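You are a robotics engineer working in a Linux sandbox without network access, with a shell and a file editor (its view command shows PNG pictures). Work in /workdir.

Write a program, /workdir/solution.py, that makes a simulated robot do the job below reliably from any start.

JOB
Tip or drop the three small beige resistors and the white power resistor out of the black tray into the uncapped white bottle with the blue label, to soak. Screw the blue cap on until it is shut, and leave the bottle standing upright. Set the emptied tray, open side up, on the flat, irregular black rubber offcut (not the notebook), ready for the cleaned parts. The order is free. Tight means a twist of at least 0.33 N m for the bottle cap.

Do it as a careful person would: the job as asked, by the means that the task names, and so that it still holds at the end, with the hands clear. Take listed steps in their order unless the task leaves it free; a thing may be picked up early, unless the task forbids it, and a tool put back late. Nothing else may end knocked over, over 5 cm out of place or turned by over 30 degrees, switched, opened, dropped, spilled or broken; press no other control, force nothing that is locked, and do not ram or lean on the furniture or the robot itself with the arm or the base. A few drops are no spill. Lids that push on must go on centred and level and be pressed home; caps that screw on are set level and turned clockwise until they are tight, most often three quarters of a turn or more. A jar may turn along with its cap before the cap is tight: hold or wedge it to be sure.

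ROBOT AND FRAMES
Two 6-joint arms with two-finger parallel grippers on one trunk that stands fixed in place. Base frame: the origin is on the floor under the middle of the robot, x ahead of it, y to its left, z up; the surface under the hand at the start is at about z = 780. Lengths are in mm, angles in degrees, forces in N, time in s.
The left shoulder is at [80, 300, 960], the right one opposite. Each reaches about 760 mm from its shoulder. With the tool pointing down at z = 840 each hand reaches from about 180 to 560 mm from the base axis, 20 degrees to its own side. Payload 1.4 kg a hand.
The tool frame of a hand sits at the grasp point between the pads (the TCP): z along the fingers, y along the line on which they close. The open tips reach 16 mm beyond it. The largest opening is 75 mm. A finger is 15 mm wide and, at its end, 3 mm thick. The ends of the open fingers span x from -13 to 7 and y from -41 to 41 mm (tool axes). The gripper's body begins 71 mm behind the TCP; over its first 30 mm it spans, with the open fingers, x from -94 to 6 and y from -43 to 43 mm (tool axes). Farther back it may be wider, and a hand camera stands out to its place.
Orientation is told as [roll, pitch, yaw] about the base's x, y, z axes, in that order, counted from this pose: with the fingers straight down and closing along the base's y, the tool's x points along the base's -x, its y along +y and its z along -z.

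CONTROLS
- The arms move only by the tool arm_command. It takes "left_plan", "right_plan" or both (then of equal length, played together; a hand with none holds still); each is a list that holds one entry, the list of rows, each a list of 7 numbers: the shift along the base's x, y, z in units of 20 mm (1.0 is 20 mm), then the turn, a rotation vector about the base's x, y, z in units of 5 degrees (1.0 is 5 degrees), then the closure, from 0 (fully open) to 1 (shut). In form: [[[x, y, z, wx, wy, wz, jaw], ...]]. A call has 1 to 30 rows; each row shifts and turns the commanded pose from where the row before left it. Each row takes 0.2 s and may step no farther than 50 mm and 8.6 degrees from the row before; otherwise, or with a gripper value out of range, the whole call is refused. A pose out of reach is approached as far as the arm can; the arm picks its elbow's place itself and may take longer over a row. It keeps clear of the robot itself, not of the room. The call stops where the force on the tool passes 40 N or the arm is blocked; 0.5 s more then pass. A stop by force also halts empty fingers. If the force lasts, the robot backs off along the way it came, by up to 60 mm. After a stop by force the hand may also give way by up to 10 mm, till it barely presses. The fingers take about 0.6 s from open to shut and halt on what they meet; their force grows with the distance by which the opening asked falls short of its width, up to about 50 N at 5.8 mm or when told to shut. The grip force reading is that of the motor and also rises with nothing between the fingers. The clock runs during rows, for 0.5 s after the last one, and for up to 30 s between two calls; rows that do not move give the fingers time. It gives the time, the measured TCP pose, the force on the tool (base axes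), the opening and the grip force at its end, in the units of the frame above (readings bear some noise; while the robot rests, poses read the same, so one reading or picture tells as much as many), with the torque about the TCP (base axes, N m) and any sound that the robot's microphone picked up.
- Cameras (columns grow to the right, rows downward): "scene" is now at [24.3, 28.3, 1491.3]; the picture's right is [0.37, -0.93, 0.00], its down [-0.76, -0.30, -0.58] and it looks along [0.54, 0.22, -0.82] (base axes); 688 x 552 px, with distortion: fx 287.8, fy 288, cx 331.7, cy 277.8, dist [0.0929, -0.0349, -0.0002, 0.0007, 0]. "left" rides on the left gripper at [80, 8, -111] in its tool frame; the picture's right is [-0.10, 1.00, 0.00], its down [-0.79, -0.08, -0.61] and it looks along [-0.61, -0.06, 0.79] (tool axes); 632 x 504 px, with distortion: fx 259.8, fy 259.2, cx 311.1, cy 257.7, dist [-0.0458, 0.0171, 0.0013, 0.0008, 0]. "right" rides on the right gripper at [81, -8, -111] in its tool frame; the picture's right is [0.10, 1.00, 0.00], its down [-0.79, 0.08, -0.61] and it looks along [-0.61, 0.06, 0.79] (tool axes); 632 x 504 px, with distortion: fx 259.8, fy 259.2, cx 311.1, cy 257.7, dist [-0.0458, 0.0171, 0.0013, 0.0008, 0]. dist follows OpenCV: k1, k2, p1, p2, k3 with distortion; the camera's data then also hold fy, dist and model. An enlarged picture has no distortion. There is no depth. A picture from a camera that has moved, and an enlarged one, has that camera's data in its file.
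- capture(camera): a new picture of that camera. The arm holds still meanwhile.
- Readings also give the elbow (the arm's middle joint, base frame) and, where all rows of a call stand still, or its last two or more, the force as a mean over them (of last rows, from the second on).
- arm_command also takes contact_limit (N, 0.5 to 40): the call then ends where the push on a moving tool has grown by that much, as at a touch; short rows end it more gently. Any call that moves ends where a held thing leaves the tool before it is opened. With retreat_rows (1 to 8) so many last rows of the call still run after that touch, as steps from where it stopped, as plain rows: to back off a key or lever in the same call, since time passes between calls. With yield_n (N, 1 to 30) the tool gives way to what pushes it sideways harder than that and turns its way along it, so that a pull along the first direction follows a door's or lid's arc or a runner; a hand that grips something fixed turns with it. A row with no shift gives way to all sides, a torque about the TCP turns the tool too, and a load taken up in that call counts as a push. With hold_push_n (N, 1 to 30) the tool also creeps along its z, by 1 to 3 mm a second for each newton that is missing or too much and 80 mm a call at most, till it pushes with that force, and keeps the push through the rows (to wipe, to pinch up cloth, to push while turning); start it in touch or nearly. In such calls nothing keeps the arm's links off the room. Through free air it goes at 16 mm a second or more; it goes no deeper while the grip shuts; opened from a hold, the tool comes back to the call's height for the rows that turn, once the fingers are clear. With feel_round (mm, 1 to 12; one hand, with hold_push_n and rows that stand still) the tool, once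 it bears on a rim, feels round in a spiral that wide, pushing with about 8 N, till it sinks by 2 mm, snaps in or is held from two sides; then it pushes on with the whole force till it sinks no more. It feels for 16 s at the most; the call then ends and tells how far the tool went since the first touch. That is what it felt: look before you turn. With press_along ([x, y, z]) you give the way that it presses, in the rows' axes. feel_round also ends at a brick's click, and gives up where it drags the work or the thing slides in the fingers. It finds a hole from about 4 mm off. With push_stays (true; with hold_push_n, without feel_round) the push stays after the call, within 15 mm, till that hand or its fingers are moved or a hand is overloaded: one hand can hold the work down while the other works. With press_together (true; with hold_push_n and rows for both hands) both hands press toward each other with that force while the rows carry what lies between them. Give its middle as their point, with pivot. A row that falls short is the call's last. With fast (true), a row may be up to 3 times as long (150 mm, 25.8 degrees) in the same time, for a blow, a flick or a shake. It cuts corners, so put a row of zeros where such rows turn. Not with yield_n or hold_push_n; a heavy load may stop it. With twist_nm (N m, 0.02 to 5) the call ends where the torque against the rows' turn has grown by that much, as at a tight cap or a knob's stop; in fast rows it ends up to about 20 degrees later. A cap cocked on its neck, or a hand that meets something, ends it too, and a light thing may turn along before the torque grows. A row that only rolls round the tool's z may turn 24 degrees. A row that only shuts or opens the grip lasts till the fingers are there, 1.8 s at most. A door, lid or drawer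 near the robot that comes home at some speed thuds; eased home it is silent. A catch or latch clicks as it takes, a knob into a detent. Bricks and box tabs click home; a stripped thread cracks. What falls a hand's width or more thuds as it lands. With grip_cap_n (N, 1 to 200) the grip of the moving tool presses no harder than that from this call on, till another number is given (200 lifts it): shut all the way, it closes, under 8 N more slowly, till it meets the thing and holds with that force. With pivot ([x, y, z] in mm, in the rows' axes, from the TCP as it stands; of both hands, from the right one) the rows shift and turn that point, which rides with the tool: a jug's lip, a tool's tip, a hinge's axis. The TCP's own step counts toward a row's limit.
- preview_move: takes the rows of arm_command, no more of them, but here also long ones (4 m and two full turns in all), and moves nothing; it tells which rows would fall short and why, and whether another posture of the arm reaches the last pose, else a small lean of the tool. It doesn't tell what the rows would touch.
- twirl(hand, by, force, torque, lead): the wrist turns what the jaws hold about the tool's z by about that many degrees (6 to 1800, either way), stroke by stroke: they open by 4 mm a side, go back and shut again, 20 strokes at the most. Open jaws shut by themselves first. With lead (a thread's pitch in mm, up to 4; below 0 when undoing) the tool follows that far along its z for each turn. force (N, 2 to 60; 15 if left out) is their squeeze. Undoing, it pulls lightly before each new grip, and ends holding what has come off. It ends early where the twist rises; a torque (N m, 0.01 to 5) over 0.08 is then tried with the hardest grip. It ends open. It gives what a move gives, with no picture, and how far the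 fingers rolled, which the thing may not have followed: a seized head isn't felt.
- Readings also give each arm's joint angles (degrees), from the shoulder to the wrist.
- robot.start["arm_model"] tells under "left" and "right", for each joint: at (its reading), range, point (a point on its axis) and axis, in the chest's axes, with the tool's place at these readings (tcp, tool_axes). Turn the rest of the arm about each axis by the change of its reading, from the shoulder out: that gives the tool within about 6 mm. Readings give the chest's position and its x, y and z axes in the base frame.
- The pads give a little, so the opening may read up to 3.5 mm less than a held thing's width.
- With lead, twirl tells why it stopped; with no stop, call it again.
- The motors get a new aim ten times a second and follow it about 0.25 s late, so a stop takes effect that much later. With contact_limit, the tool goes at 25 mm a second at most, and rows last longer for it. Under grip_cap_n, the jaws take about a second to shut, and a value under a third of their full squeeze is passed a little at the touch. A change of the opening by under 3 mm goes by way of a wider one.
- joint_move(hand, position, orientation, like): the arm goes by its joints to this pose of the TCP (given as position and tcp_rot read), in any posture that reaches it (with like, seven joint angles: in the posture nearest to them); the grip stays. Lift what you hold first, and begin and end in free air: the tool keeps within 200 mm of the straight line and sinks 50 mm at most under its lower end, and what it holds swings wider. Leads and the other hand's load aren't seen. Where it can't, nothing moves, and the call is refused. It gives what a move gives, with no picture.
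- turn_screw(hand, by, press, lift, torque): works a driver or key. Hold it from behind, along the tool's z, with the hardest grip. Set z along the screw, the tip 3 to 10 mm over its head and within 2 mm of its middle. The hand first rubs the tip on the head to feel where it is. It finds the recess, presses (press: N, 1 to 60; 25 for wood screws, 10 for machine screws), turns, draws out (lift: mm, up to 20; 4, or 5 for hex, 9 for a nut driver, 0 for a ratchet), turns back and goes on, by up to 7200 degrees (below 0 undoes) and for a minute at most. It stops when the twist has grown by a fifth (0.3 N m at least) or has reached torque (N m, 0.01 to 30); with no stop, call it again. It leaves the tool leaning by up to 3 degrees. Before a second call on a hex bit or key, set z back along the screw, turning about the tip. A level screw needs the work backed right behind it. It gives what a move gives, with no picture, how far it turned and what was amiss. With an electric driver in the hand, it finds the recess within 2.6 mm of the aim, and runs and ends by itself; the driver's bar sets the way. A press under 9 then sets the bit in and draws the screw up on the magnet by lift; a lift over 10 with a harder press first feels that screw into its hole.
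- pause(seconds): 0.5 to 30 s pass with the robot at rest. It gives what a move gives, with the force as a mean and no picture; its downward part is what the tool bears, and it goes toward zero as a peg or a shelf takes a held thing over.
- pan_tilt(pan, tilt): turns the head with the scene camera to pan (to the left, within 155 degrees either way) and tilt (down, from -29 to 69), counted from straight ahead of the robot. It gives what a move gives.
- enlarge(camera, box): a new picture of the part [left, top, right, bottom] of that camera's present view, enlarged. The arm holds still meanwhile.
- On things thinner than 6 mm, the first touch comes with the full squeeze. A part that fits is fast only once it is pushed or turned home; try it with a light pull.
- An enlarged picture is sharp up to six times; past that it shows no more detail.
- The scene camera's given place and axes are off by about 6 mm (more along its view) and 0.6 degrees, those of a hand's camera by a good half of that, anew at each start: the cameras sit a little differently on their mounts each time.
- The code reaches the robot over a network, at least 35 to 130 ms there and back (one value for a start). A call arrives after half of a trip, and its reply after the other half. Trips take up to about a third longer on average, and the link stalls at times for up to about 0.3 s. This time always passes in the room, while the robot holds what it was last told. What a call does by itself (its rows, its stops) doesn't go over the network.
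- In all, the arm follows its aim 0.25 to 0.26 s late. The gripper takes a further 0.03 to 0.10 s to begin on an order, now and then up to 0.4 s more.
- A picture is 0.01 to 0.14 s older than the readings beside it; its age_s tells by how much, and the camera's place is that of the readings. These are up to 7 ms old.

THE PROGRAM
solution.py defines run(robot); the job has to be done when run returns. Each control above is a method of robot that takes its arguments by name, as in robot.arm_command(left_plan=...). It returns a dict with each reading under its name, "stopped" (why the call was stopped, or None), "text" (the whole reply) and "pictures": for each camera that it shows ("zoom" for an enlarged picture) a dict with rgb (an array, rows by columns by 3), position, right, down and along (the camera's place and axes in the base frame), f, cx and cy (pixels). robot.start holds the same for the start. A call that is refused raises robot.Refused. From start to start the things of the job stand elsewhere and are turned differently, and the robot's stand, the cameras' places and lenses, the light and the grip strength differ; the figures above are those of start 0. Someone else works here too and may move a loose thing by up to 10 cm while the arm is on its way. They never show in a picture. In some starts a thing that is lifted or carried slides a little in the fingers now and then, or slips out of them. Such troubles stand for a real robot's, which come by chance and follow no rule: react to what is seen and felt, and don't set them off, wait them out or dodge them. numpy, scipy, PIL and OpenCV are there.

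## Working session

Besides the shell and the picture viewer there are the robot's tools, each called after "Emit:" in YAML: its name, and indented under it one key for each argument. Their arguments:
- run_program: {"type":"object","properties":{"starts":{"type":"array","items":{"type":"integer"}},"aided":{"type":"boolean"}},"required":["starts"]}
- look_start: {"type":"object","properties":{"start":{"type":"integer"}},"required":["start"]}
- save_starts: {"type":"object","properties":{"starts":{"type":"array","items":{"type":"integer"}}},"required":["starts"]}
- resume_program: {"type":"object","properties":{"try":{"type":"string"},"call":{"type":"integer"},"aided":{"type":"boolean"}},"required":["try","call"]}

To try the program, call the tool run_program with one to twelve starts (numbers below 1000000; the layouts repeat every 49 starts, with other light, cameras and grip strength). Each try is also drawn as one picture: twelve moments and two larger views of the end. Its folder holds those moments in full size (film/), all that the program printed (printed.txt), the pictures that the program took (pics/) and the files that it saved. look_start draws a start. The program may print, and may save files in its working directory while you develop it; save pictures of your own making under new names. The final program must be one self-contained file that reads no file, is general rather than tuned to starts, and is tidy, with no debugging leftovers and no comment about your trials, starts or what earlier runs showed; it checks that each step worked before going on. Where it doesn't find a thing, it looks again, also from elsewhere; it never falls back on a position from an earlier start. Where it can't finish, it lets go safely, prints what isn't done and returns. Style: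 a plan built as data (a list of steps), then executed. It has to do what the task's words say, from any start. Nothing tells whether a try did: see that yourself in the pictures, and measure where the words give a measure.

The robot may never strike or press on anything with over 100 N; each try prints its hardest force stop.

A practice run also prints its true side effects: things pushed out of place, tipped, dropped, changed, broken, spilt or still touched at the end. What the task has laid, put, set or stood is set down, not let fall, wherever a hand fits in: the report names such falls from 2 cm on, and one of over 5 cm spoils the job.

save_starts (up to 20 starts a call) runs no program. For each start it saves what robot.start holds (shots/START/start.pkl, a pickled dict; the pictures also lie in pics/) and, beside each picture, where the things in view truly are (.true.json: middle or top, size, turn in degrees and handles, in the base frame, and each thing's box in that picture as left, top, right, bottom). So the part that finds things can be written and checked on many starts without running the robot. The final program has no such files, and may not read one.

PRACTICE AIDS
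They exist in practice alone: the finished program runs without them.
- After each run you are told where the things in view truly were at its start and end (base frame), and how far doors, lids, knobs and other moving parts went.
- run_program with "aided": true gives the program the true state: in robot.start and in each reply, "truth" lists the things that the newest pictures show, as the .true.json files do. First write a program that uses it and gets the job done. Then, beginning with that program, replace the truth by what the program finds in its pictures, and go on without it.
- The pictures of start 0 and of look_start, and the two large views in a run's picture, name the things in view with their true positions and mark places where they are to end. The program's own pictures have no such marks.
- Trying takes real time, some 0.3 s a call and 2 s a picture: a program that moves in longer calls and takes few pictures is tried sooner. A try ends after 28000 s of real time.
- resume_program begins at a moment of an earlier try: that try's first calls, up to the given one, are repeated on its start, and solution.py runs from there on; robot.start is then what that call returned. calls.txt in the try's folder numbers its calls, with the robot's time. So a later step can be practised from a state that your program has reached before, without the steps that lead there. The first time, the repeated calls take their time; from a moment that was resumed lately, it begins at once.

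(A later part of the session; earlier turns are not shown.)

View /workdir/v/a.png

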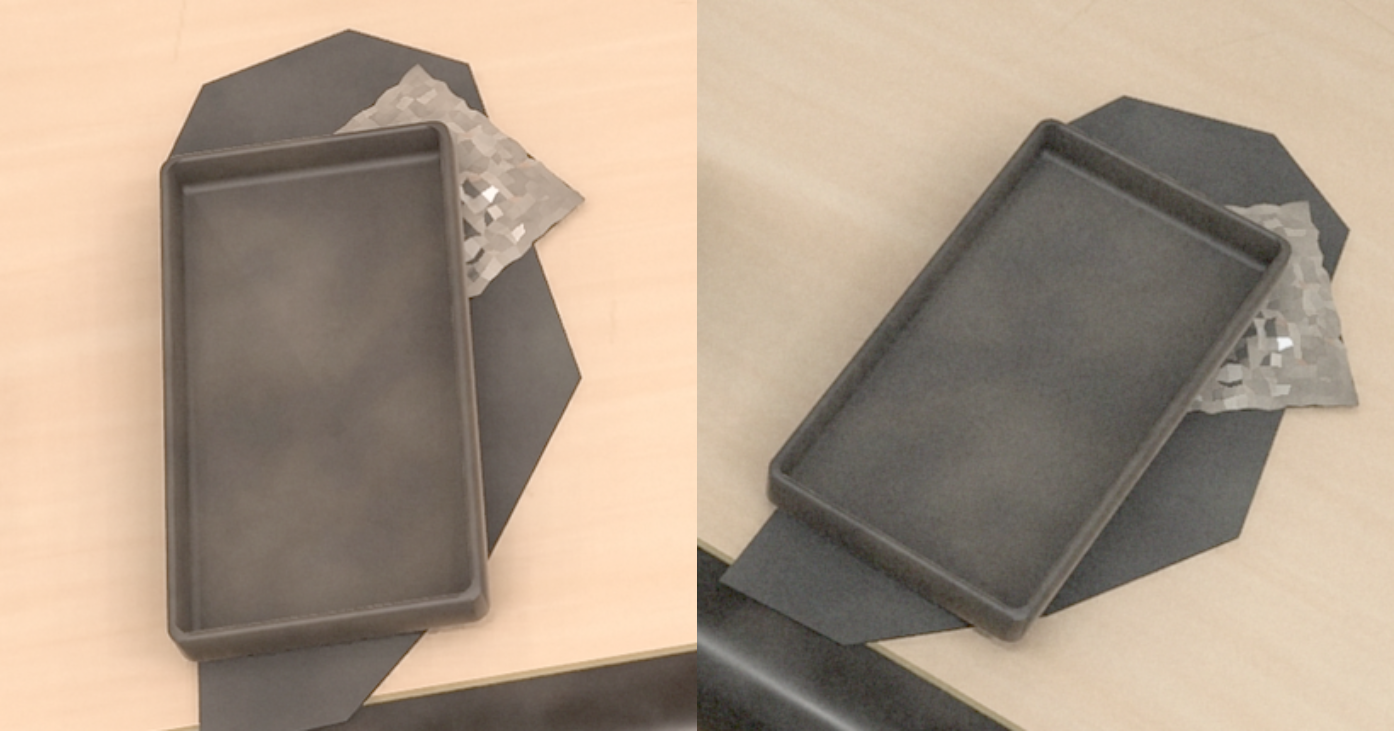

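```bash
cd /workdir && wc -l src/*.py && cat src/10_geometry.py src/20_bench.py
```

```text
  221 src/10_geometry.py
  249 src/20_bench.py
  209 src/30_shapes.py
   99 src/35_finding.py
  268 src/40_arm.py
  197 src/50_cell.py
  200 src/55_handling.py
   32 src/58_bottle.py
  112 src/60_resistors.py
  157 src/70_cap.py
   22 src/80_tray.py
   68 src/90_plan.py
   43 src/dev.py
   39 src/x5.py
   10 src/x6.py
   13 src/x7.py
   74 src/x8.py
   28 src/x9.py
 2041 total
import copy
from collections import namedtuple
from functools import partial
from itertools import islice, product

import cv2
import numpy as np
from scipy.optimize import least_squares
from scipy.spatial.transform import Rotation

BENCH_Z = 780.0
UP = np.array([0.0, 0.0, 1.0])
SIDE = {"left": 1.0, "right": -1.0}


class Failed(Exception):
    """A step did not work; the message tells what was seen or felt."""


# ---------------------------------------------------------------- geometry

def unit(v):
    v = np.asarray(v, float)
    return v / np.maximum(np.linalg.norm(v, axis=-1, keepdims=True), 1e-9)


def turn(rotvec):
    return Rotation.from_rotvec(np.asarray(rotvec, float), degrees=True).as_matrix()


def about(axis, degrees):
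    return turn(np.multiply.outer(degrees, np.eye(3)[axis]))


def turn_between(a, b):
    return Rotation.from_matrix(b @ np.swapaxes(a, -1, -2)).as_rotvec(degrees=True)


def bearing(v):
    return float(np.degrees(np.arctan2(v[1], v[0])))


def toward(degrees):
    return about(2, degrees)[..., 0]


def wrap(degrees, period=360.0):
    return (degrees + period / 2) % period - period / 2


def angle_between(a, b):
    return float(np.degrees(np.arccos(np.clip(unit(a) @ unit(b), -1, 1))))


def apart(a, b):
    """Distance along the bench."""
    return np.linalg.norm(np.asarray(a)[..., :2] - np.asarray(b)[..., :2], axis=-1)


class Pose:
    """A place p and axes R (as columns); poses chain with @."""

    def __init__(self, p, R=None):
        self.p = np.array(p, float)
        self.R = np.eye(3) if R is None else R

    def __matmul__(self, other):
        return Pose(self.p + self.R @ other.p, self.R @ other.R)

    def inverse(self):
        return Pose(-self.p @ self.R, self.R.T)

    def at(self, points):
        return self.p + np.asarray(points, float) @ self.R.T

    def local(self, points):
        return (np.asarray(points, float) - self.p) @ self.R

    def moved(self, shift, rotvec=(0, 0, 0)):
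        return Pose(self.p + shift, turn(rotvec) @ self.R)

    def raised(self, height):
        return Pose(self.p + height * UP, self.R)

    def way_to(self, other):
        return np.r_[other.p - self.p, turn_between(self.R, other.R)]

    def part_way(self, other, share):
        way = share * self.way_to(other)
        return self.moved(way[:3], way[3:])

    @property
    def yaw(self):
        return bearing(self.R[:, 0])


TOOL_DOWN = np.diag([-1.0, 1.0, -1.0])


def tool(heading, lean=0.0):
    """Tool axes with the jaws closing across the heading and the fingers raised toward it by lean."""
    return about(2, heading) @ about(1, -lean) @ TOOL_DOWN


# ---------------------------------------------------------------- arm kinematics

JOINT_RANGE = np.array([[-148, 173], [-88, 118], [22, 175], [-88, 88], [2, 178], [-118, 118]], float)
UPPER_ARM, FOREARM, WRIST_LINK = 264.0, np.array([245.0, 0.0, 60.0]), 74.0
WRIST_TO_TCP = np.array([44.0, 0.0, 166.3])
Links = namedtuple("Links", "shoulder elbow pitch wrist p R")


def arm_base(hand):
    return np.array([60.0, 300.0 * SIDE[hand], 960.0])


def links_at(hand, q):
    """Places of the joints and the pose of the tool for one or many sets of six joint angles."""
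    q, side = np.asarray(q, float), SIDE[hand]
    swing = about(2, -side * q[..., 0])
    shoulder = arm_base(hand) + 20.0 * swing[..., 0]
    upper = swing @ about(1, q[..., 1])
    elbow = shoulder + UPPER_ARM * upper[..., 2]
    fore = upper @ about(1, q[..., 2] - 90)
    pitch = elbow + fore @ FOREARM
    link = fore @ about(1, q[..., 3])
    wrist = pitch + WRIST_LINK * link[..., 0]
    R = link @ about(2, side * (q[..., 4] - 90)) @ about(1, 90) @ about(2, -side * q[..., 5])
    return Links(shoulder, elbow, pitch, wrist, wrist + R @ WRIST_TO_TCP, R)


def pose_at(hand, q):
    return Pose(*links_at(hand, q)[-2:])


def joints_for(hand, pose):
    """Joint angles for a pose of the tool; beyond the arm's length the elbow comes out straight."""
    R, side, fore = pose.R, SIDE[hand], np.linalg.norm(FOREARM)
    wrist = pose.at(-WRIST_TO_TCP) - arm_base(hand)
    swing = np.arctan2(wrist[1], wrist[0])
    out = np.array([np.cos(swing), np.sin(swing), 0.0])
    yaw = np.arcsin(np.clip(R[:, 2] @ [-out[1], out[0], 0.0], -1, 1))
    dip = np.arctan2(-R[2, 2], R[:, 2] @ out)
    far, high = wrist @ out - 20.0 - WRIST_LINK * np.cos(dip), wrist[2] + WRIST_LINK * np.sin(dip)
    bend = np.arccos(np.clip((far ** 2 + high ** 2 - UPPER_ARM ** 2 - fore ** 2) / (2 * UPPER_ARM * fore), -1, 1))
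    lift = np.arctan2(far, high) - np.arctan2(fore * np.sin(bend), UPPER_ARM + fore * np.cos(bend))
    elbow = bend + np.arctan2(FOREARM[2], FOREARM[0])
    under = -np.sin(dip) * out - np.cos(dip) * UP
    roll = np.arctan2(under @ R[:, 1], under @ R[:, 0])
    return np.degrees([-side * swing, lift, elbow, dip - lift - elbow + np.pi / 2, np.pi / 2 + side * yaw, side * roll])


def joint_slack(q):
    return float(min((q - JOINT_RANGE[:, 0]).min(), (JOINT_RANGE[:, 1] - q).min()))


class ArmErrors:
    """How an arm's true pose differs from its reading, learnt from poses measured with its camera."""

    # Joint zeros, shift and tilt of the base, shift and tilt of the tool, sag of three joints.
    SPREAD = np.array([1, 1, 1, 4, 4, 4] + [15] * 3 + [0.6] * 2 + [3] * 3 + [0.4] * 2 + [0.3] * 3)
    USUAL = np.array([0] * 16 + [0.3] * 3)

    def __init__(self, hand):
        self.hand = hand
        self.values = self.USUAL.copy()
        self.samples = []
        self.rest = np.zeros(6)

    def joint_errors(self, q, values):
        links = links_at(self.hand, q)
        elbow, pitch, wrist = (apart(at, arm_base(self.hand)) for at in links[1:4])
        levers = np.stack([wrist / 400, (wrist - elbow) / 250, (wrist - pitch) / WRIST_LINK], -1)
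        errors = np.zeros_like(q) + values[:6]
        errors[..., 1:4] += values[16:] * levers
        return errors

    @staticmethod
    def ends(values):
        middle, tilt = np.array([450.0, 0.0, BENCH_Z]), turn([*values[9:11], 0])
        return Pose(middle - tilt @ middle + values[6:9], tilt), Pose(values[11:14], turn([*values[14:16], 0]))

    def modelled(self, q, values):
        links = links_at(self.hand, q + self.joint_errors(q, values))
        base, tip = self.ends(values)
        return base.at(links.p + links.R @ tip.p), base.R @ links.R @ tip.R

    def local_rest(self, q):
        """What the model left unexplained at the latest sample; it fades with the change of posture."""
        if not self.samples:
            return self.rest
        return self.rest * np.exp(-np.sum(((q - self.samples[-1][0]) / [40, 40, 60, 60, 40, 150]) ** 2))

    def true(self, reading):
        q = joints_for(self.hand, reading)
        rest = self.local_rest(q)
        return Pose(*self.modelled(q, self.values)).moved(rest[:3], rest[3:])

    def joints(self, pose, rounds=2):
        """The joint readings at which the tool truly has this pose."""
        base, tip = self.ends(self.values)
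        rest, errors = np.zeros(6), self.values[:6]
        for left in range(rounds, -1, -1):
            q = joints_for(self.hand, base.inverse() @ pose.moved(-rest[:3], -rest[3:]) @ tip.inverse()) - errors
            if left:
                rest, errors = self.local_rest(q), self.joint_errors(q, self.values)
        return q

    def learn(self, reading, pose):
        self.samples = self.samples[-39:] + [(joints_for(self.hand, reading), pose.p, pose.R)]
        q, p, R = (np.array(column) for column in zip(*self.samples))

        def misfit(u):
            place, axes = self.modelled(q, self.USUAL + u * self.SPREAD)
            return np.r_[(place - p).ravel() / 1.2, turn_between(R, axes).ravel() / 0.3, u]

        fit = least_squares(misfit, (self.values - self.USUAL) / self.SPREAD, max_nfev=4)
        self.values = self.USUAL + fit.x * self.SPREAD
        self.rest = Pose(*self.modelled(q[-1], self.values)).way_to(pose)


# ---------------------------------------------------------------- pictures

def blur(image, sigma):
    return cv2.GaussianBlur(image.astype(np.float32), (0, 0), sigma)


def disc(radius):
    return cv2.getStructuringElement(cv2.MORPH_ELLIPSE, (2 * radius + 1,) * 2)


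def morph(mask, how, radius):
    return cv2.morphologyEx(mask.astype(np.uint8), how, disc(radius)).astype(bool)


def blobs(mask, least, most=np.inf):
    """The [row, column] cells of each connected part whose area is within the limits."""
    count, labels, stats, _ = cv2.connectedComponentsWithStats(mask.astype(np.uint8))
    return [np.argwhere(labels == k) for k in range(1, count) if least <= stats[k, cv2.CC_STAT_AREA] <= most]


def hull_mask(shape, points):
    """The filled convex hull of [column, row] points."""
    mask = np.zeros(shape[:2], np.uint8)
    cv2.fillConvexPoly(mask, cv2.convexHull(np.rint(np.clip(points, -9999, 9999)).astype(np.int32)), 1)
    return mask.astype(bool)


def pick(image, pixels):
    pixels = np.asarray(pixels, np.float32)
    return cv2.remap(image, pixels[..., 0], pixels[..., 1], cv2.INTER_LINEAR)


def level_grid(low, shape, z, step=1.0):
    x, y = np.meshgrid(low[0] + step * np.arange(shape[0]), low[1] + step * np.arange(shape[1]), indexing="ij")
    return np.stack([x, y, np.full(x.shape, float(z))], -1)


class View:
    """A picture with its camera. `covered` marks where the camera's own fingers may hide things."""

    def __init__(self, picture):
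        self.rgb = np.ascontiguousarray(picture["rgb"])
        axes = np.array([picture["right"], picture["down"], picture["along"]], float).T
        self.pose = Pose(picture["position"], Rotation.from_matrix(axes).as_matrix())
        self.focal = np.array([picture["f"], picture.get("fy", picture["f"])], float)
        self.centre = np.array([picture["cx"], picture["cy"]], float)
        self.dist = np.array(picture.get("dist", np.zeros(5)), float)
        self.size = np.array(self.rgb.shape[1::-1])
        self.covered = np.zeros(self.rgb.shape[:2], np.uint8)

    def placed(self, pose):
        other = copy.copy(self)
        other.pose = pose
        return other

    def project(self, points):
        c = self.pose.local(points)
        depth = np.maximum(c[..., 2], 1.0)
        x, y = c[..., 0] / depth, c[..., 1] / depth
        k1, k2, p1, p2, k3 = self.dist
        r2 = np.minimum(x * x + y * y, 2.6)
        gain = 1 + r2 * (k1 + r2 * (k2 + r2 * k3))
        bent = np.stack([x * gain + 2 * p1 * x * y + p2 * (r2 + 2 * x * x),
                         y * gain + p1 * (r2 + 2 * y * y) + 2 * p2 * x * y], -1)
        return bent * self.focal + self.centre

    def rays(self, pixels):
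        pixels = np.asarray(pixels, float)
        flat = ((pixels - self.centre) / self.focal).reshape(-1, 1, 2)
        xy = cv2.undistortPoints(flat, np.eye(3), self.dist).reshape(pixels.shape)
        return unit(np.concatenate([xy, np.ones_like(xy[..., :1])], -1) @ self.pose.R.T)

    def on_level(self, pixels, z):
        rays = self.rays(pixels)
        return self.pose.p + rays * ((z - self.pose.p[2]) / np.minimum(rays[..., 2:], -0.02))

    def sees(self, points):
        points = np.asarray(points, float)
        pixels = self.project(points)
        inside = (self.pose.local(points)[..., 2] > 20) & ((pixels >= 2) & (pixels <= self.size - 3)).all(-1)
        at = np.clip(pixels, 0, self.size - 1).astype(int)
        return inside & (self.covered[at[..., 1], at[..., 0]] == 0)

    def sample(self, points, image=None):
        return pick(self.rgb if image is None else image, self.project(points))

    def pixels_per_mm(self, point):
        return self.focal[0] / max(self.pose.local(point)[2], 20.0)


# ---------------------------------------------------------------- the bench as a map

def wood_colour(rgb, valid):
    colours = rgb[valid].astype(np.float32)[::7]
    likely = colours[(colours[:, 0] > 120) & (colours[:, 0] > 1.12 * colours[:, 2])]
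    return np.median(likely, 0) if len(likely) > 50 else np.float32([235, 195, 160])


def wood_mask(rgb, valid):
    off = np.log((blur(rgb, 1.0) + 4) / (wood_colour(rgb, valid) + 4))
    return valid & (off[..., 1] > -0.45) & (abs(np.diff(off, axis=-1)) < [0.13, 0.11]).all(-1)


def dark_mask(rgb, valid):
    return valid & (rgb.max(-1) < 0.42 * wood_colour(rgb, valid).max())


def grain_of(rgb, wood, smooth):
    """The wood's grain at even contrast, and where it is known."""
    known = morph(wood, cv2.MORPH_ERODE, 3).astype(np.float32)

    def mean(image, sigma):
        return blur(image, sigma) / (blur(known, sigma) + 1e-4)

    tone = np.log(rgb[..., 1:].sum(-1, dtype=np.float32) + 8) * known
    detail = (mean(tone, smooth) - mean(tone, 4.0)) * known
    detail = (detail - mean(detail, 4.0)) * known
    return np.clip(detail / (mean(abs(detail), 12.0) + 1e-3), -3, 3) * known, known


def slide_jacobian(view, points):
    """How the spots seen at these bench points slide when the camera shifts and turns."""
    rays = points - view.pose.p
    motion = np.concatenate([np.broadcast_to(np.eye(3), (len(rays), 3, 3)),
                             np.radians(np.cross(np.eye(3), rays[:, None])).transpose(0, 2, 1)], 2)
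    return motion[:, :2] - (rays[:, :2] / rays[:, 2:])[..., None] * motion[:, 2:]


class Bench:
    """The bench from above, a cell per mm. Its grain tells where a hand's camera truly is."""

    LOW, SHAPE = np.array([0, -850]), (950, 1550)

    def __init__(self, views):
        self.wood = np.zeros(self.SHAPE, bool)
        self.tint = np.zeros((*self.SHAPE, 3), np.float32)
        total, count = np.zeros((2, *self.SHAPE), np.float32)
        for view in views:
            corners = view.on_level(view.size * [[0, 0], [1, 0], [0, 1], [1, 1]], BENCH_Z)
            first, last = self.cells(corners.min(0)), self.cells(corners.max(0))
            if (last - first).min() < 20:
                continue
            part = np.s_[first[0]:last[0], first[1]:last[1]]
            grid = level_grid(self.LOW + first, last - first, BENCH_Z)
            rgb, valid = view.sample(grid), view.sees(grid)
            wood = wood_mask(rgb, valid)
            grain, known = grain_of(rgb, wood, 1.0)
            self.wood[part][valid] = wood[valid]
            self.tint[part][valid] = np.log(blur(rgb, 1.0) + 12)[valid]
            total[part] += grain
            count[part] += known
        self.grain, self.known = total / np.maximum(count, 1), np.minimum(count, 1)
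        bare = blobs(morph(self.wood, cv2.MORPH_OPEN, 4), 20000)
        if not bare:
            raise Failed("no bench top is in view")
        self.top = hull_mask(self.SHAPE, max(bare, key=len)[:, ::-1])
        self.near_top = morph(self.top, cv2.MORPH_DILATE, 15)

    def cells(self, points):
        return np.clip(np.rint(np.asarray(points)[..., :2] - self.LOW), 0, np.array(self.SHAPE) - 1).astype(int)

    def read(self, layer, points):
        at = self.cells(points)
        return layer[at[..., 0], at[..., 1]]

    def patch(self, points):
        """The cells within the convex hull of these points."""
        return hull_mask(self.SHAPE, (np.asarray(points)[:, :2] - self.LOW)[:, ::-1])

    def behind(self, view, points):
        """The cells that a convex thing hides from a camera."""
        return self.patch(view.on_level(view.project(points), BENCH_Z))

    def window(self, layer, low, shape):
        at = np.asarray(low[:2]) - self.LOW
        return cv2.warpAffine(layer, np.float32([[1, 0, -at[1]], [0, 1, -at[0]]]), (shape[1], shape[0]))

    @staticmethod
    def grain_in(view, grid):
        rays = grid - view.pose.p
        far = np.linalg.norm(rays, axis=-1)
        valid = view.sees(grid) & (far < 520) & (-rays[..., 2] > 0.33 * far)
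        rgb = view.sample(grid, cv2.GaussianBlur(view.rgb, (0, 0), 0.6))
        return grain_of(rgb, wood_mask(rgb, valid), 0.8)

    def rough_fix(self, view, grid, reach):
        """Seeks patches of grain in the map and takes the camera pose that most of them agree on."""
        half = 24
        grain, known = self.grain_in(view, grid)
        mapped = self.window(self.grain, grid[0, 0] - reach, np.array(grid.shape[:2]) + 2 * reach)
        spots, scores = [], []
        for i in range(half, grid.shape[0] - half, 30):
            for j in range(half, grid.shape[1] - half, 30):
                patch = np.s_[i - half:i + half, j - half:j + half]
                if known[patch].mean() > 0.5:
                    around = mapped[i - half:i + half + 2 * reach, j - half:j + half + 2 * reach]
                    score = cv2.matchTemplate(around, grain[patch], cv2.TM_CCORR) / max((grain[patch] ** 2).sum(), 500)
                    if score.max() > 0.25:
                        spots.append(grid[i, j])
                        scores.append(score)
        if len(spots) < 6:
            return None
        peaks = np.array([np.unravel_index(score.argmax(), score.shape) for score in scores]) - reach
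        slides = slide_jacobian(view, np.array(spots))
        draws = np.random.default_rng(0).integers(len(spots), size=(1500, 4))
        a, b = slides[draws].reshape(-1, 8, 6), peaks[draws].reshape(-1, 8, 1)
        prior = np.diag(np.repeat([8.0, 2.0], 3) ** -2)
        guesses = np.linalg.solve(a.transpose(0, 2, 1) @ a + prior, a.transpose(0, 2, 1) @ b)[..., 0]
        at = np.clip(np.rint(np.einsum("nij,gj->gni", slides, guesses)).astype(int) + reach, 0, 2 * reach)
        lenient = np.array([cv2.dilate(score, disc(1)) for score in scores]).clip(0) ** 2
        best = guesses[lenient[np.arange(len(spots)), at[..., 0], at[..., 1]].sum(1).argmax()]
        return view.placed(view.pose.moved(best[:3], best[3:]))

    def fine_fix(self, view, grid):
        """Lays all the grain in view onto the map; gives the view so placed and how well it matches."""
        mapped, has = (self.window(layer, grid[0, 0], grid.shape) for layer in (self.grain, self.known))
        layers = np.dstack([mapped, *np.gradient(mapped), has])
        for _ in range(4):
            grain, known = self.grain_in(view, grid)
            at = 2 * np.argwhere((known * has)[::2, ::2] > 0)
            if len(at) < 2000:
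                return view, 0.0
            at = at[::len(at) // 15000 + 1]
            seen, slides = grain[at[:, 0], at[:, 1]], slide_jacobian(view, grid[at[:, 0], at[:, 1]])
            change = np.zeros(6)
            for _ in range(8):
                got = pick(layers, (at + slides @ change)[None, :, ::-1])[0]
                slope = np.einsum("ni,nij->nj", got[:, 1:3], slides) * (got[:, 3:] > 0.99)
                change += 1.4 * np.linalg.solve(slope.T @ slope + np.eye(6), slope.T @ (seen - got[:, 0]))
            view = view.placed(view.pose.moved(change[:3], change[3:]))
            if abs(slides @ change).max() < 1.0:
                break
        return view, float(seen @ got[:, 0] / (np.linalg.norm(seen) * np.linalg.norm(got[:, 0]) + 1e-6))

    def fix(self, view, reach, swings):
        """The view at its true pose, or None where its grain isn't found in the map."""
        ahead = view.pose.R @ unit([0, -0.35, 1])
        middle = view.pose.p + ahead * min(300, (BENCH_Z - view.pose.p[2]) / min(ahead[2], -0.1))
        grid = level_grid(np.rint(middle) - 230, (460, 460), BENCH_Z)
        for swing in swings:
            rough = self.rough_fix(view.placed(view.pose.moved(0, swing)), grid, reach)
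            if rough is not None:
                fine, match = self.fine_fix(rough, grid)
                note("   match", round(match, 2), swing)
                if match > 0.4:
                    return fine
        return None
```

```bash
cd /workdir && cat src/30_shapes.py src/35_finding.py
```

```text
# ---------------------------------------------------------------- shapes and their outlines

Edges = namedtuple("Edges", "points tangents inward colour")
Fit = namedtuple("Fit", "pose support")
Thing = namedtuple("Thing", "shape pose")
DARK, BRIGHT, BLUE, ANY = (-0.58, -0.58, -0.58), (0.58, 0.58, 0.58), (-1.0, 0.0, 0.8), (0.0, 0.0, 0.0)


def ring(radius, z, count=72):
    return toward(np.arange(count) * 360 / count) * radius + z * UP


def rounded_box(half_x, half_y, z, corner):
    arc = ring(corner, z, 12) @ about(2, 15).T
    return arc + np.sign(arc) * [half_x - 0.966 * corner, half_y - 0.966 * corner, 0]


def flatten(points, corners, eye):
    """The points as an eye that looks at a solid sees them, in mm at the solid's distance."""
    sight = corners.mean(0) - eye
    right = unit(np.cross(sight, [0.3, 0.2, 0.9]))
    rays = points - eye
    rays = rays * (sight @ sight) / (rays @ sight)[:, None]
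    return (rays @ np.array([right, np.cross(unit(sight), right)]).T).astype(np.float32)


def silhouette(corners, eye, spacing, colour):
    """Evenly spaced samples of the outline of a convex solid."""
    loop = corners[cv2.convexHull(flatten(corners, corners, eye), returnPoints=False)[:, 0]]
    sides, flat = np.roll(loop, -1, 0) - loop, flatten(loop, corners, eye)
    lengths = np.linalg.norm(np.roll(flat, -1, 0) - flat, axis=1)
    at = np.interp(np.arange(0.01, lengths.sum() - 0.01, spacing), np.r_[0, np.cumsum(lengths)], np.arange(len(loop) + 1))
    side = at.astype(int)
    points = loop[side] + sides[side] * (at - side)[:, None]
    return Edges(points, unit(sides[side]), unit(corners.mean(0) - points), np.tile(colour, (len(at), 1)))


def circle_edges(radius, z, count, colour, inward=None):
    points = ring(radius, z, count)
    outward = unit(points * [1, 1, 0])
    inward = -outward if inward is None else np.tile(inward, (count, 1))
    return Edges(points, np.cross(UP, outward), inward, np.tile(colour, (count, 1)))


def within(points, corners, eye, margin=0.0):
    """Which points lie inside the outline of a convex solid, as the eye sees them."""
    hull = cv2.convexHull(flatten(corners, corners, eye))
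    return np.array([cv2.pointPolygonTest(hull, at, True) > -margin for at in flatten(points, corners, eye).tolist()])


def only(edges, chosen):
    return Edges(*(column[chosen] for column in edges))


def joined(parts):
    return Edges(*(np.vstack(columns) for columns in zip(*parts)))


class Solid:
    """A convex thing; its origin is the middle of its foot unless told otherwise."""

    def __init__(self, name, corners, spacing, colour, least_support, is_round=False):
        self.name, self.corners, self.spacing, self.colour = name, np.vstack(corners), spacing, colour
        self.least_support, self.is_round = least_support, is_round

    def edges(self, eye):
        return silhouette(self.corners, eye, self.spacing, self.colour)


class Resistor(Solid):
    """A square ceramic body along x with a flat tab at each end; the origin is its middle."""

    def __init__(self, name, body, side, length):
        self.body, self.side, self.length = body, side, length
        ends = [rounded_box(side / 2 - inset, side / 2 - inset, sign * (body / 2 - 0.7 + inset), 0.8 - inset)
                for sign in (-1, 1) for inset in (0.1, 0.6)]
        super().__init__(name, [end[:, [2, 0, 1]] for end in ends], 0.8, ANY, 0.6)

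    def edges(self, eye):
        edges = super().edges(eye)
        on_end = abs(edges.points[:, 0]) > self.body / 2 - 0.7
        return only(edges, ~(on_end & (abs(edges.points[:, 1:]).min(1) < 2.0)))


class Tray(Solid):
    """Long along x. The inner edge of its rim shows even where it lies on something black."""

    def __init__(self):
        profile = [(1.25, 0.0), (0.0, 2.25), (0.0, 15.0), (1.0, TRAY_HEIGHT)]
        super().__init__("tray", [rounded_box(*(TRAY_HALF - inset), z, 5.65 - inset) for inset, z in profile], 2.5, ANY, 0.6)
        self.rim = silhouette(rounded_box(*(TRAY_HALF - RIM_IN), RIM_Z, 3.0), 1e4 * UP, 4.0, DARK)

    def edges(self, eye):
        return joined([super().edges(eye), self.rim])


class Bottle:
    name, least_support, is_round = "bottle", 0.45, True
    RADIUS, HEIGHT, NECK, MOUTH, BAND = 30.9, 145.0, 12.55, 11.2, (72.6, 90.35)
    PROFILE = [(27.25, 0.0), (30.6, 3.0), (30.6, 100.6), (30.15, 104.8), (28.7, 107.9), (NECK, 128.6)]

    def __init__(self, capped=False):
        self.capped = capped
        self.body = np.vstack([ring(radius, z) for radius, z in self.PROFILE])
        self.neck = np.vstack([ring(self.NECK, z) for z in (self.PROFILE[-1][1], self.HEIGHT)])
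        self.corners = np.vstack([self.body, self.neck])

    def edges(self, eye):
        body, neck = silhouette(self.body, eye, 2.5, ANY), silhouette(self.neck, eye, 1.2, ANY)
        parts = [only(body, ~within(body.points, self.neck, eye, 4.0 if self.capped else 1.0))]
        for z, inward in zip(self.BAND, (UP, -UP)):
            band = circle_edges(self.RADIUS, z, 90, BLUE, inward)
            facing = (unit(eye - band.points) * unit(band.points * [1, 1, 0])).sum(1)
            parts.append(only(band, facing > 0.15))
        if not self.capped:
            parts.append(only(neck, ~within(neck.points, self.body, eye, 0.5)))
            if eye[2] > self.HEIGHT + 40:
                parts.append(circle_edges(self.MOUTH, self.HEIGHT, 60, DARK))
        return joined(parts)

    def gap(self, points):
        """How far points (in the bottle's frame) are from its surface, counting a cap on its neck."""
        radii, heights = np.array(self.PROFILE + [(CAP_RADIUS, 131.0), (CAP_RADIUS, self.HEIGHT + 3)]).T
        z = np.linspace(0, heights[-1], 38)
        out = np.linalg.norm(points[..., :2], axis=-1, keepdims=True) - np.interp(z, heights, radii)
        return np.hypot(out.clip(0), points[..., 2:] - z).min(-1)


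CAP_RADIUS, CAP_HEIGHT = 15.35, 14.7
TRAY_HALF, TRAY_HEIGHT, TRAY_FLOOR, TRAY_WALL = np.array([75.0, 41.0]), 16.0, 4.0, 3.0
RIM_IN, RIM_Z = 2.6, 15.6
OFFCUT_HEIGHT, RESISTOR_TOP = 2.0, 7.0
BOTTLE, CAPPED_BOTTLE = Bottle(), Bottle(capped=True)
CAP = Solid("cap", [ring(CAP_RADIUS, 0), ring(CAP_RADIUS, CAP_HEIGHT - 0.5), ring(CAP_RADIUS - 0.5, CAP_HEIGHT)],
            1.0, BLUE, 0.65, is_round=True)
TRAY = Tray()
SMALL_RESISTOR = Resistor("small resistor", 22.0, 9.0, 34.0)
POWER_RESISTOR = Resistor("power resistor", 48.0, 10.0, 64.0)


def find_edges(view, image, edges, pose, reach):
    """Seeks each sample's edge across the outline; gives normals, found pixels and their strength."""
    pixels, ahead, inside = (view.project(pose.at(edges.points + 0.2 * way)) for way in (0, edges.tangents, edges.inward))
    along = unit(ahead - pixels)
    normals = along[:, ::-1] * [1, -1]
    normals *= np.where((normals * (inside - pixels)).sum(1, keepdims=True) < 0, -1, 1)
    span = max(reach * view.pixels_per_mm(pose.p), 2.5)
    steps = 0.5 * np.arange(-int(2 * span) - 2, int(2 * span) + 3)
    across = pixels[:, None] + steps[:, None] * normals[:, None]
    profile = np.mean([pick(image, across + aside * along[:, None]) for aside in (-2, 0, 2)], 0)
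    rise, steps = profile[:, 4:] - profile[:, :-4], steps[2:-2]
    contrast = np.where(edges.colour.any(1)[:, None], np.einsum("nsc,nc->ns", rise, edges.colour),
                        np.linalg.norm(rise, axis=-1)).clip(0)
    peak = np.pad((contrast[:, 1:-1] >= contrast[:, 2:]) & (contrast[:, 1:-1] > contrast[:, :-2]), ((0, 0), (1, 1)))
    best = (peak * np.sqrt(contrast) * np.exp(-0.5 * (steps / span) ** 2)).argmax(1).clip(1, len(steps) - 2)
    before, at, after = (contrast[np.arange(len(best)), best + k] for k in (-1, 0, 1))
    offset = steps[best] + 0.25 * np.clip((after - before) / np.maximum(2 * at - before - after, 1e-3), -2, 2)
    return normals, pixels + normals * offset[:, None], at * peak[np.arange(len(best)), best]


def fit_outline(view, shape, guess, spread, reach, first_shift=0.0, pivot=None):
    """Shifts and turns a shape, by about `spread`, till its outline lies on the picture's edges."""
    image, scale, spread = blur(view.rgb, 0.8), view.pixels_per_mm(guess.p), np.array(spread, float)
    state, support = first_shift / np.maximum(spread, 1e-6), 0.0
    hinge = Pose(guess.p if pivot is None else pivot)

    def posed(u):
        return hinge.moved(*np.split(u * spread, 2)) @ hinge.inverse() @ guess

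    for span in np.geomspace(reach, 1.0, 6):
        pose = posed(state)
        whole = shape.edges(pose.local(view.pose.p))
        edges = only(whole, view.sees(pose.at(whole.points)))
        if len(edges.points) < max(12, 0.2 * len(whole.points)):
            return Fit(pose, 0.0)
        normals, found, strength = find_edges(view, image, edges, pose, span)
        trust = np.clip((strength - 4) / 20, 0, 1)

        def miss(u):
            return ((view.project(posed(u).at(edges.points)) - found) * normals).sum(1)

        for tolerance in np.maximum(np.array([0.8, 0.4, 0.2]) * span * scale, 0.7):
            off = miss(state)
            slope = np.array([miss(state + 0.01 * step) - off for step in np.eye(6)]).T / 0.01
            weighted = slope.T * trust / (1 + (off / tolerance) ** 2) ** 2 / (4 + tolerance ** 2)
            state = state - np.linalg.solve(weighted @ slope + np.eye(6), weighted @ off + state)
        support = float(np.mean((strength > 7) & (abs(miss(state)) < max(1.0, 0.45 * scale))))
    fit_outline.last = edges, normals, found, strength, miss(state)  #DEV
    return Fit(posed(state), support)


def best_fit(view, shape, guess, spread, pivot=None):
    """Fits a shape from the guess and, unless that fit is plainly right, from around it."""
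    spread, draw = np.array(spread, float), np.random.default_rng(2)
    reach = min(spread[:3].max(), 0.25 * np.ptp(shape.corners, axis=0)[:2].min() + 1)
    best = Fit(guess, 0.0)
    for shift in [np.zeros(6), *(draw.uniform(-0.9, 0.9, (10, 6)) * spread)]:
        fit = fit_outline(view, shape, guess, spread, reach, shift, pivot)
        if fit.support > best.support + 0.03:
            best = fit
        if best.support > 0.88:
            break
    return best


def surroundings(shape, pose, margin):
    return pose.at(shape.corners + margin * unit(shape.corners - shape.corners.mean(0)))


# ---------------------------------------------------------------- where things may be in a picture

def blue_spots(view, height):
    """Middles of the blue spots of a cap's or a label's size, taken to be this high over the bench."""
    wood = wood_colour(view.rgb, view.covered == 0)
    red, green, blue = np.moveaxis(blur(view.rgb, 0.5) * [235, 200, 165] / wood, -1, 0)
    spots = []
    for cells in blobs((blue > 1.1 * red + 6) & (blue > green) & (view.covered == 0), 6):
        spot = view.on_level(cells.mean(0)[::-1], BENCH_Z + height)
        if 60 < len(cells) / view.pixels_per_mm(spot) ** 2 < 3000:
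            spots.append(spot - height * UP)
    return spots


def cap_guesses(view):
    return [Pose(spot) for spot in blue_spots(view, CAP_HEIGHT / 2)]


def bottle_guesses(view):
    return [Pose(spot + 0.85 * Bottle.RADIUS * toward(bearing(spot - view.pose.p)))
            for spot in blue_spots(view, np.mean(Bottle.BAND))]


def tray_guesses(view):
    """The places where a dark frame of the tray's size lies in lighter surroundings."""
    step, half = 3.0, 34
    grid = level_grid(Bench.LOW, np.array(Bench.SHAPE) // 3, BENCH_Z + TRAY_HEIGHT / 2, step)
    rgb, valid = view.sample(grid), view.sees(grid)
    dark = np.where(valid, dark_mask(rgb, valid), 0.5).astype(np.float32)
    yaws, scores = np.arange(0, 180, 6), []
    for yaw in yaws:
        around = level_grid([-half * step] * 2, [2 * half + 1] * 2, 0, step) @ about(2, yaw)
        out = (abs(around[..., :2]) - TRAY_HALF).max(-1)
        rim, beyond = (out > -10) & (out < 0), (out > 5) & (out < 15)
        scores.append(cv2.filter2D(dark, -1, rim / rim.sum() - beyond / beyond.sum()))
    best = blur(np.max(scores, 0), 1.0)
    peaks = blobs((best == cv2.dilate(best, disc(10))) & (best > 0.45), 1)
    cells = sorted((tuple(peak[0]) for peak in peaks), key=lambda cell: -best[cell])
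    return [Pose(grid[cell] - TRAY_HEIGHT / 2 * UP, about(2, yaws[np.argmax([score[cell] for score in scores])]))
            for cell in cells[:4]]


def long_axis(points):
    return np.linalg.svd(points - points.mean(0), full_matrices=False)[2][0]


def offcut_in(view, bench, tray):
    """The middle of the offcut's bare rubber, with x along it: a dark patch that is neither a box nor a strip."""
    grid = level_grid(Bench.LOW, Bench.SHAPE, BENCH_Z + OFFCUT_HEIGHT)
    dark = dark_mask(view.sample(grid), view.sees(grid)) & morph(bench.top, cv2.MORPH_ERODE, 3)
    if tray:
        dark &= ~bench.behind(view, surroundings(TRAY, tray, 6))
    for cells in blobs(morph(dark, cv2.MORPH_OPEN, 6), 8000, 24000):
        points = grid[cells[:, 0], cells[:, 1]]
        hull = cv2.convexHull(cells.astype(np.int32))
        width, length = sorted(cv2.minAreaRect(hull)[1])
        note("   offcut?", len(cells), width, length, cv2.contourArea(hull) / width / length)
        if 75 < width < 140 and 165 < length < 270 and cv2.contourArea(hull) < 0.9 * width * length:
            return Pose(points.mean(0), about(2, bearing(long_axis(np.argwhere(bench.patch(points))))))
    return None


def resistors_among(view, grid, mask):
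    """The resistors that explain the marked cells of a grid of 1 mm at the height of their tops, longest first."""
    found, left = [], mask.astype(np.float32)
    for kind in (POWER_RESISTOR, SMALL_RESISTOR):
        half, yaws = np.array([kind.body, kind.side]) / 2, np.arange(0, 180, 10)
        around = [abs(level_grid([-30, -30], [61, 61], 0) @ about(2, yaw))[..., :2] - half for yaw in yaws]
        inside = [out.max(-1) < 0 for out in around]
        beside = [(out.max(-1) > 1.5) & (out.max(-1) < 4) for out in around]
        for _ in range(8):
            filled, spilt = (np.array([cv2.filter2D(left, -1, part / part.sum()) for part in parts])
                             for parts in (inside, beside))
            best = np.unravel_index((filled - 0.4 * spilt).argmax(), filled.shape)
            if filled[best] < 0.75:
                break
            yaw = yaws[best[0]] + bearing(grid[1, 0] - grid[0, 0])
            guess = Pose(grid[best[1:]] + (kind.side / 2 - RESISTOR_TOP) * UP, about(2, yaw))
            fit = best_fit(view, kind, guess, [3, 3, 0.3, 0.1, 0.1, 7])
            note("   resistor", kind.name, filled[best], fit)
            seen = fit.support > kind.least_support
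            found += [Thing(kind, fit.pose)] * seen
            if not seen and kind is POWER_RESISTOR:
                break
            left[(abs((fit.pose if seen else guess).local(grid)[..., :2]) < half + 1.5).all(-1)] = 0
    return found


def resistors_in(view, tray):
    inner = TRAY_HALF + 6
    grid = tray.at(level_grid(-inner, (2 * inner).astype(int), TRAY_FLOOR + RESISTOR_TOP))
    light = blur(view.sample(grid).max(-1), 0.6) > 0.45 * wood_colour(view.rgb, view.covered == 0).max()
    light &= view.sees(grid) & (abs(tray.local(grid)[..., :2]) < TRAY_HALF - TRAY_WALL).all(-1)
    return resistors_among(view, grid, morph(light, cv2.MORPH_CLOSE, 1))


GUESSES = {"tray": tray_guesses, "bottle": bottle_guesses, "cap": cap_guesses}
```

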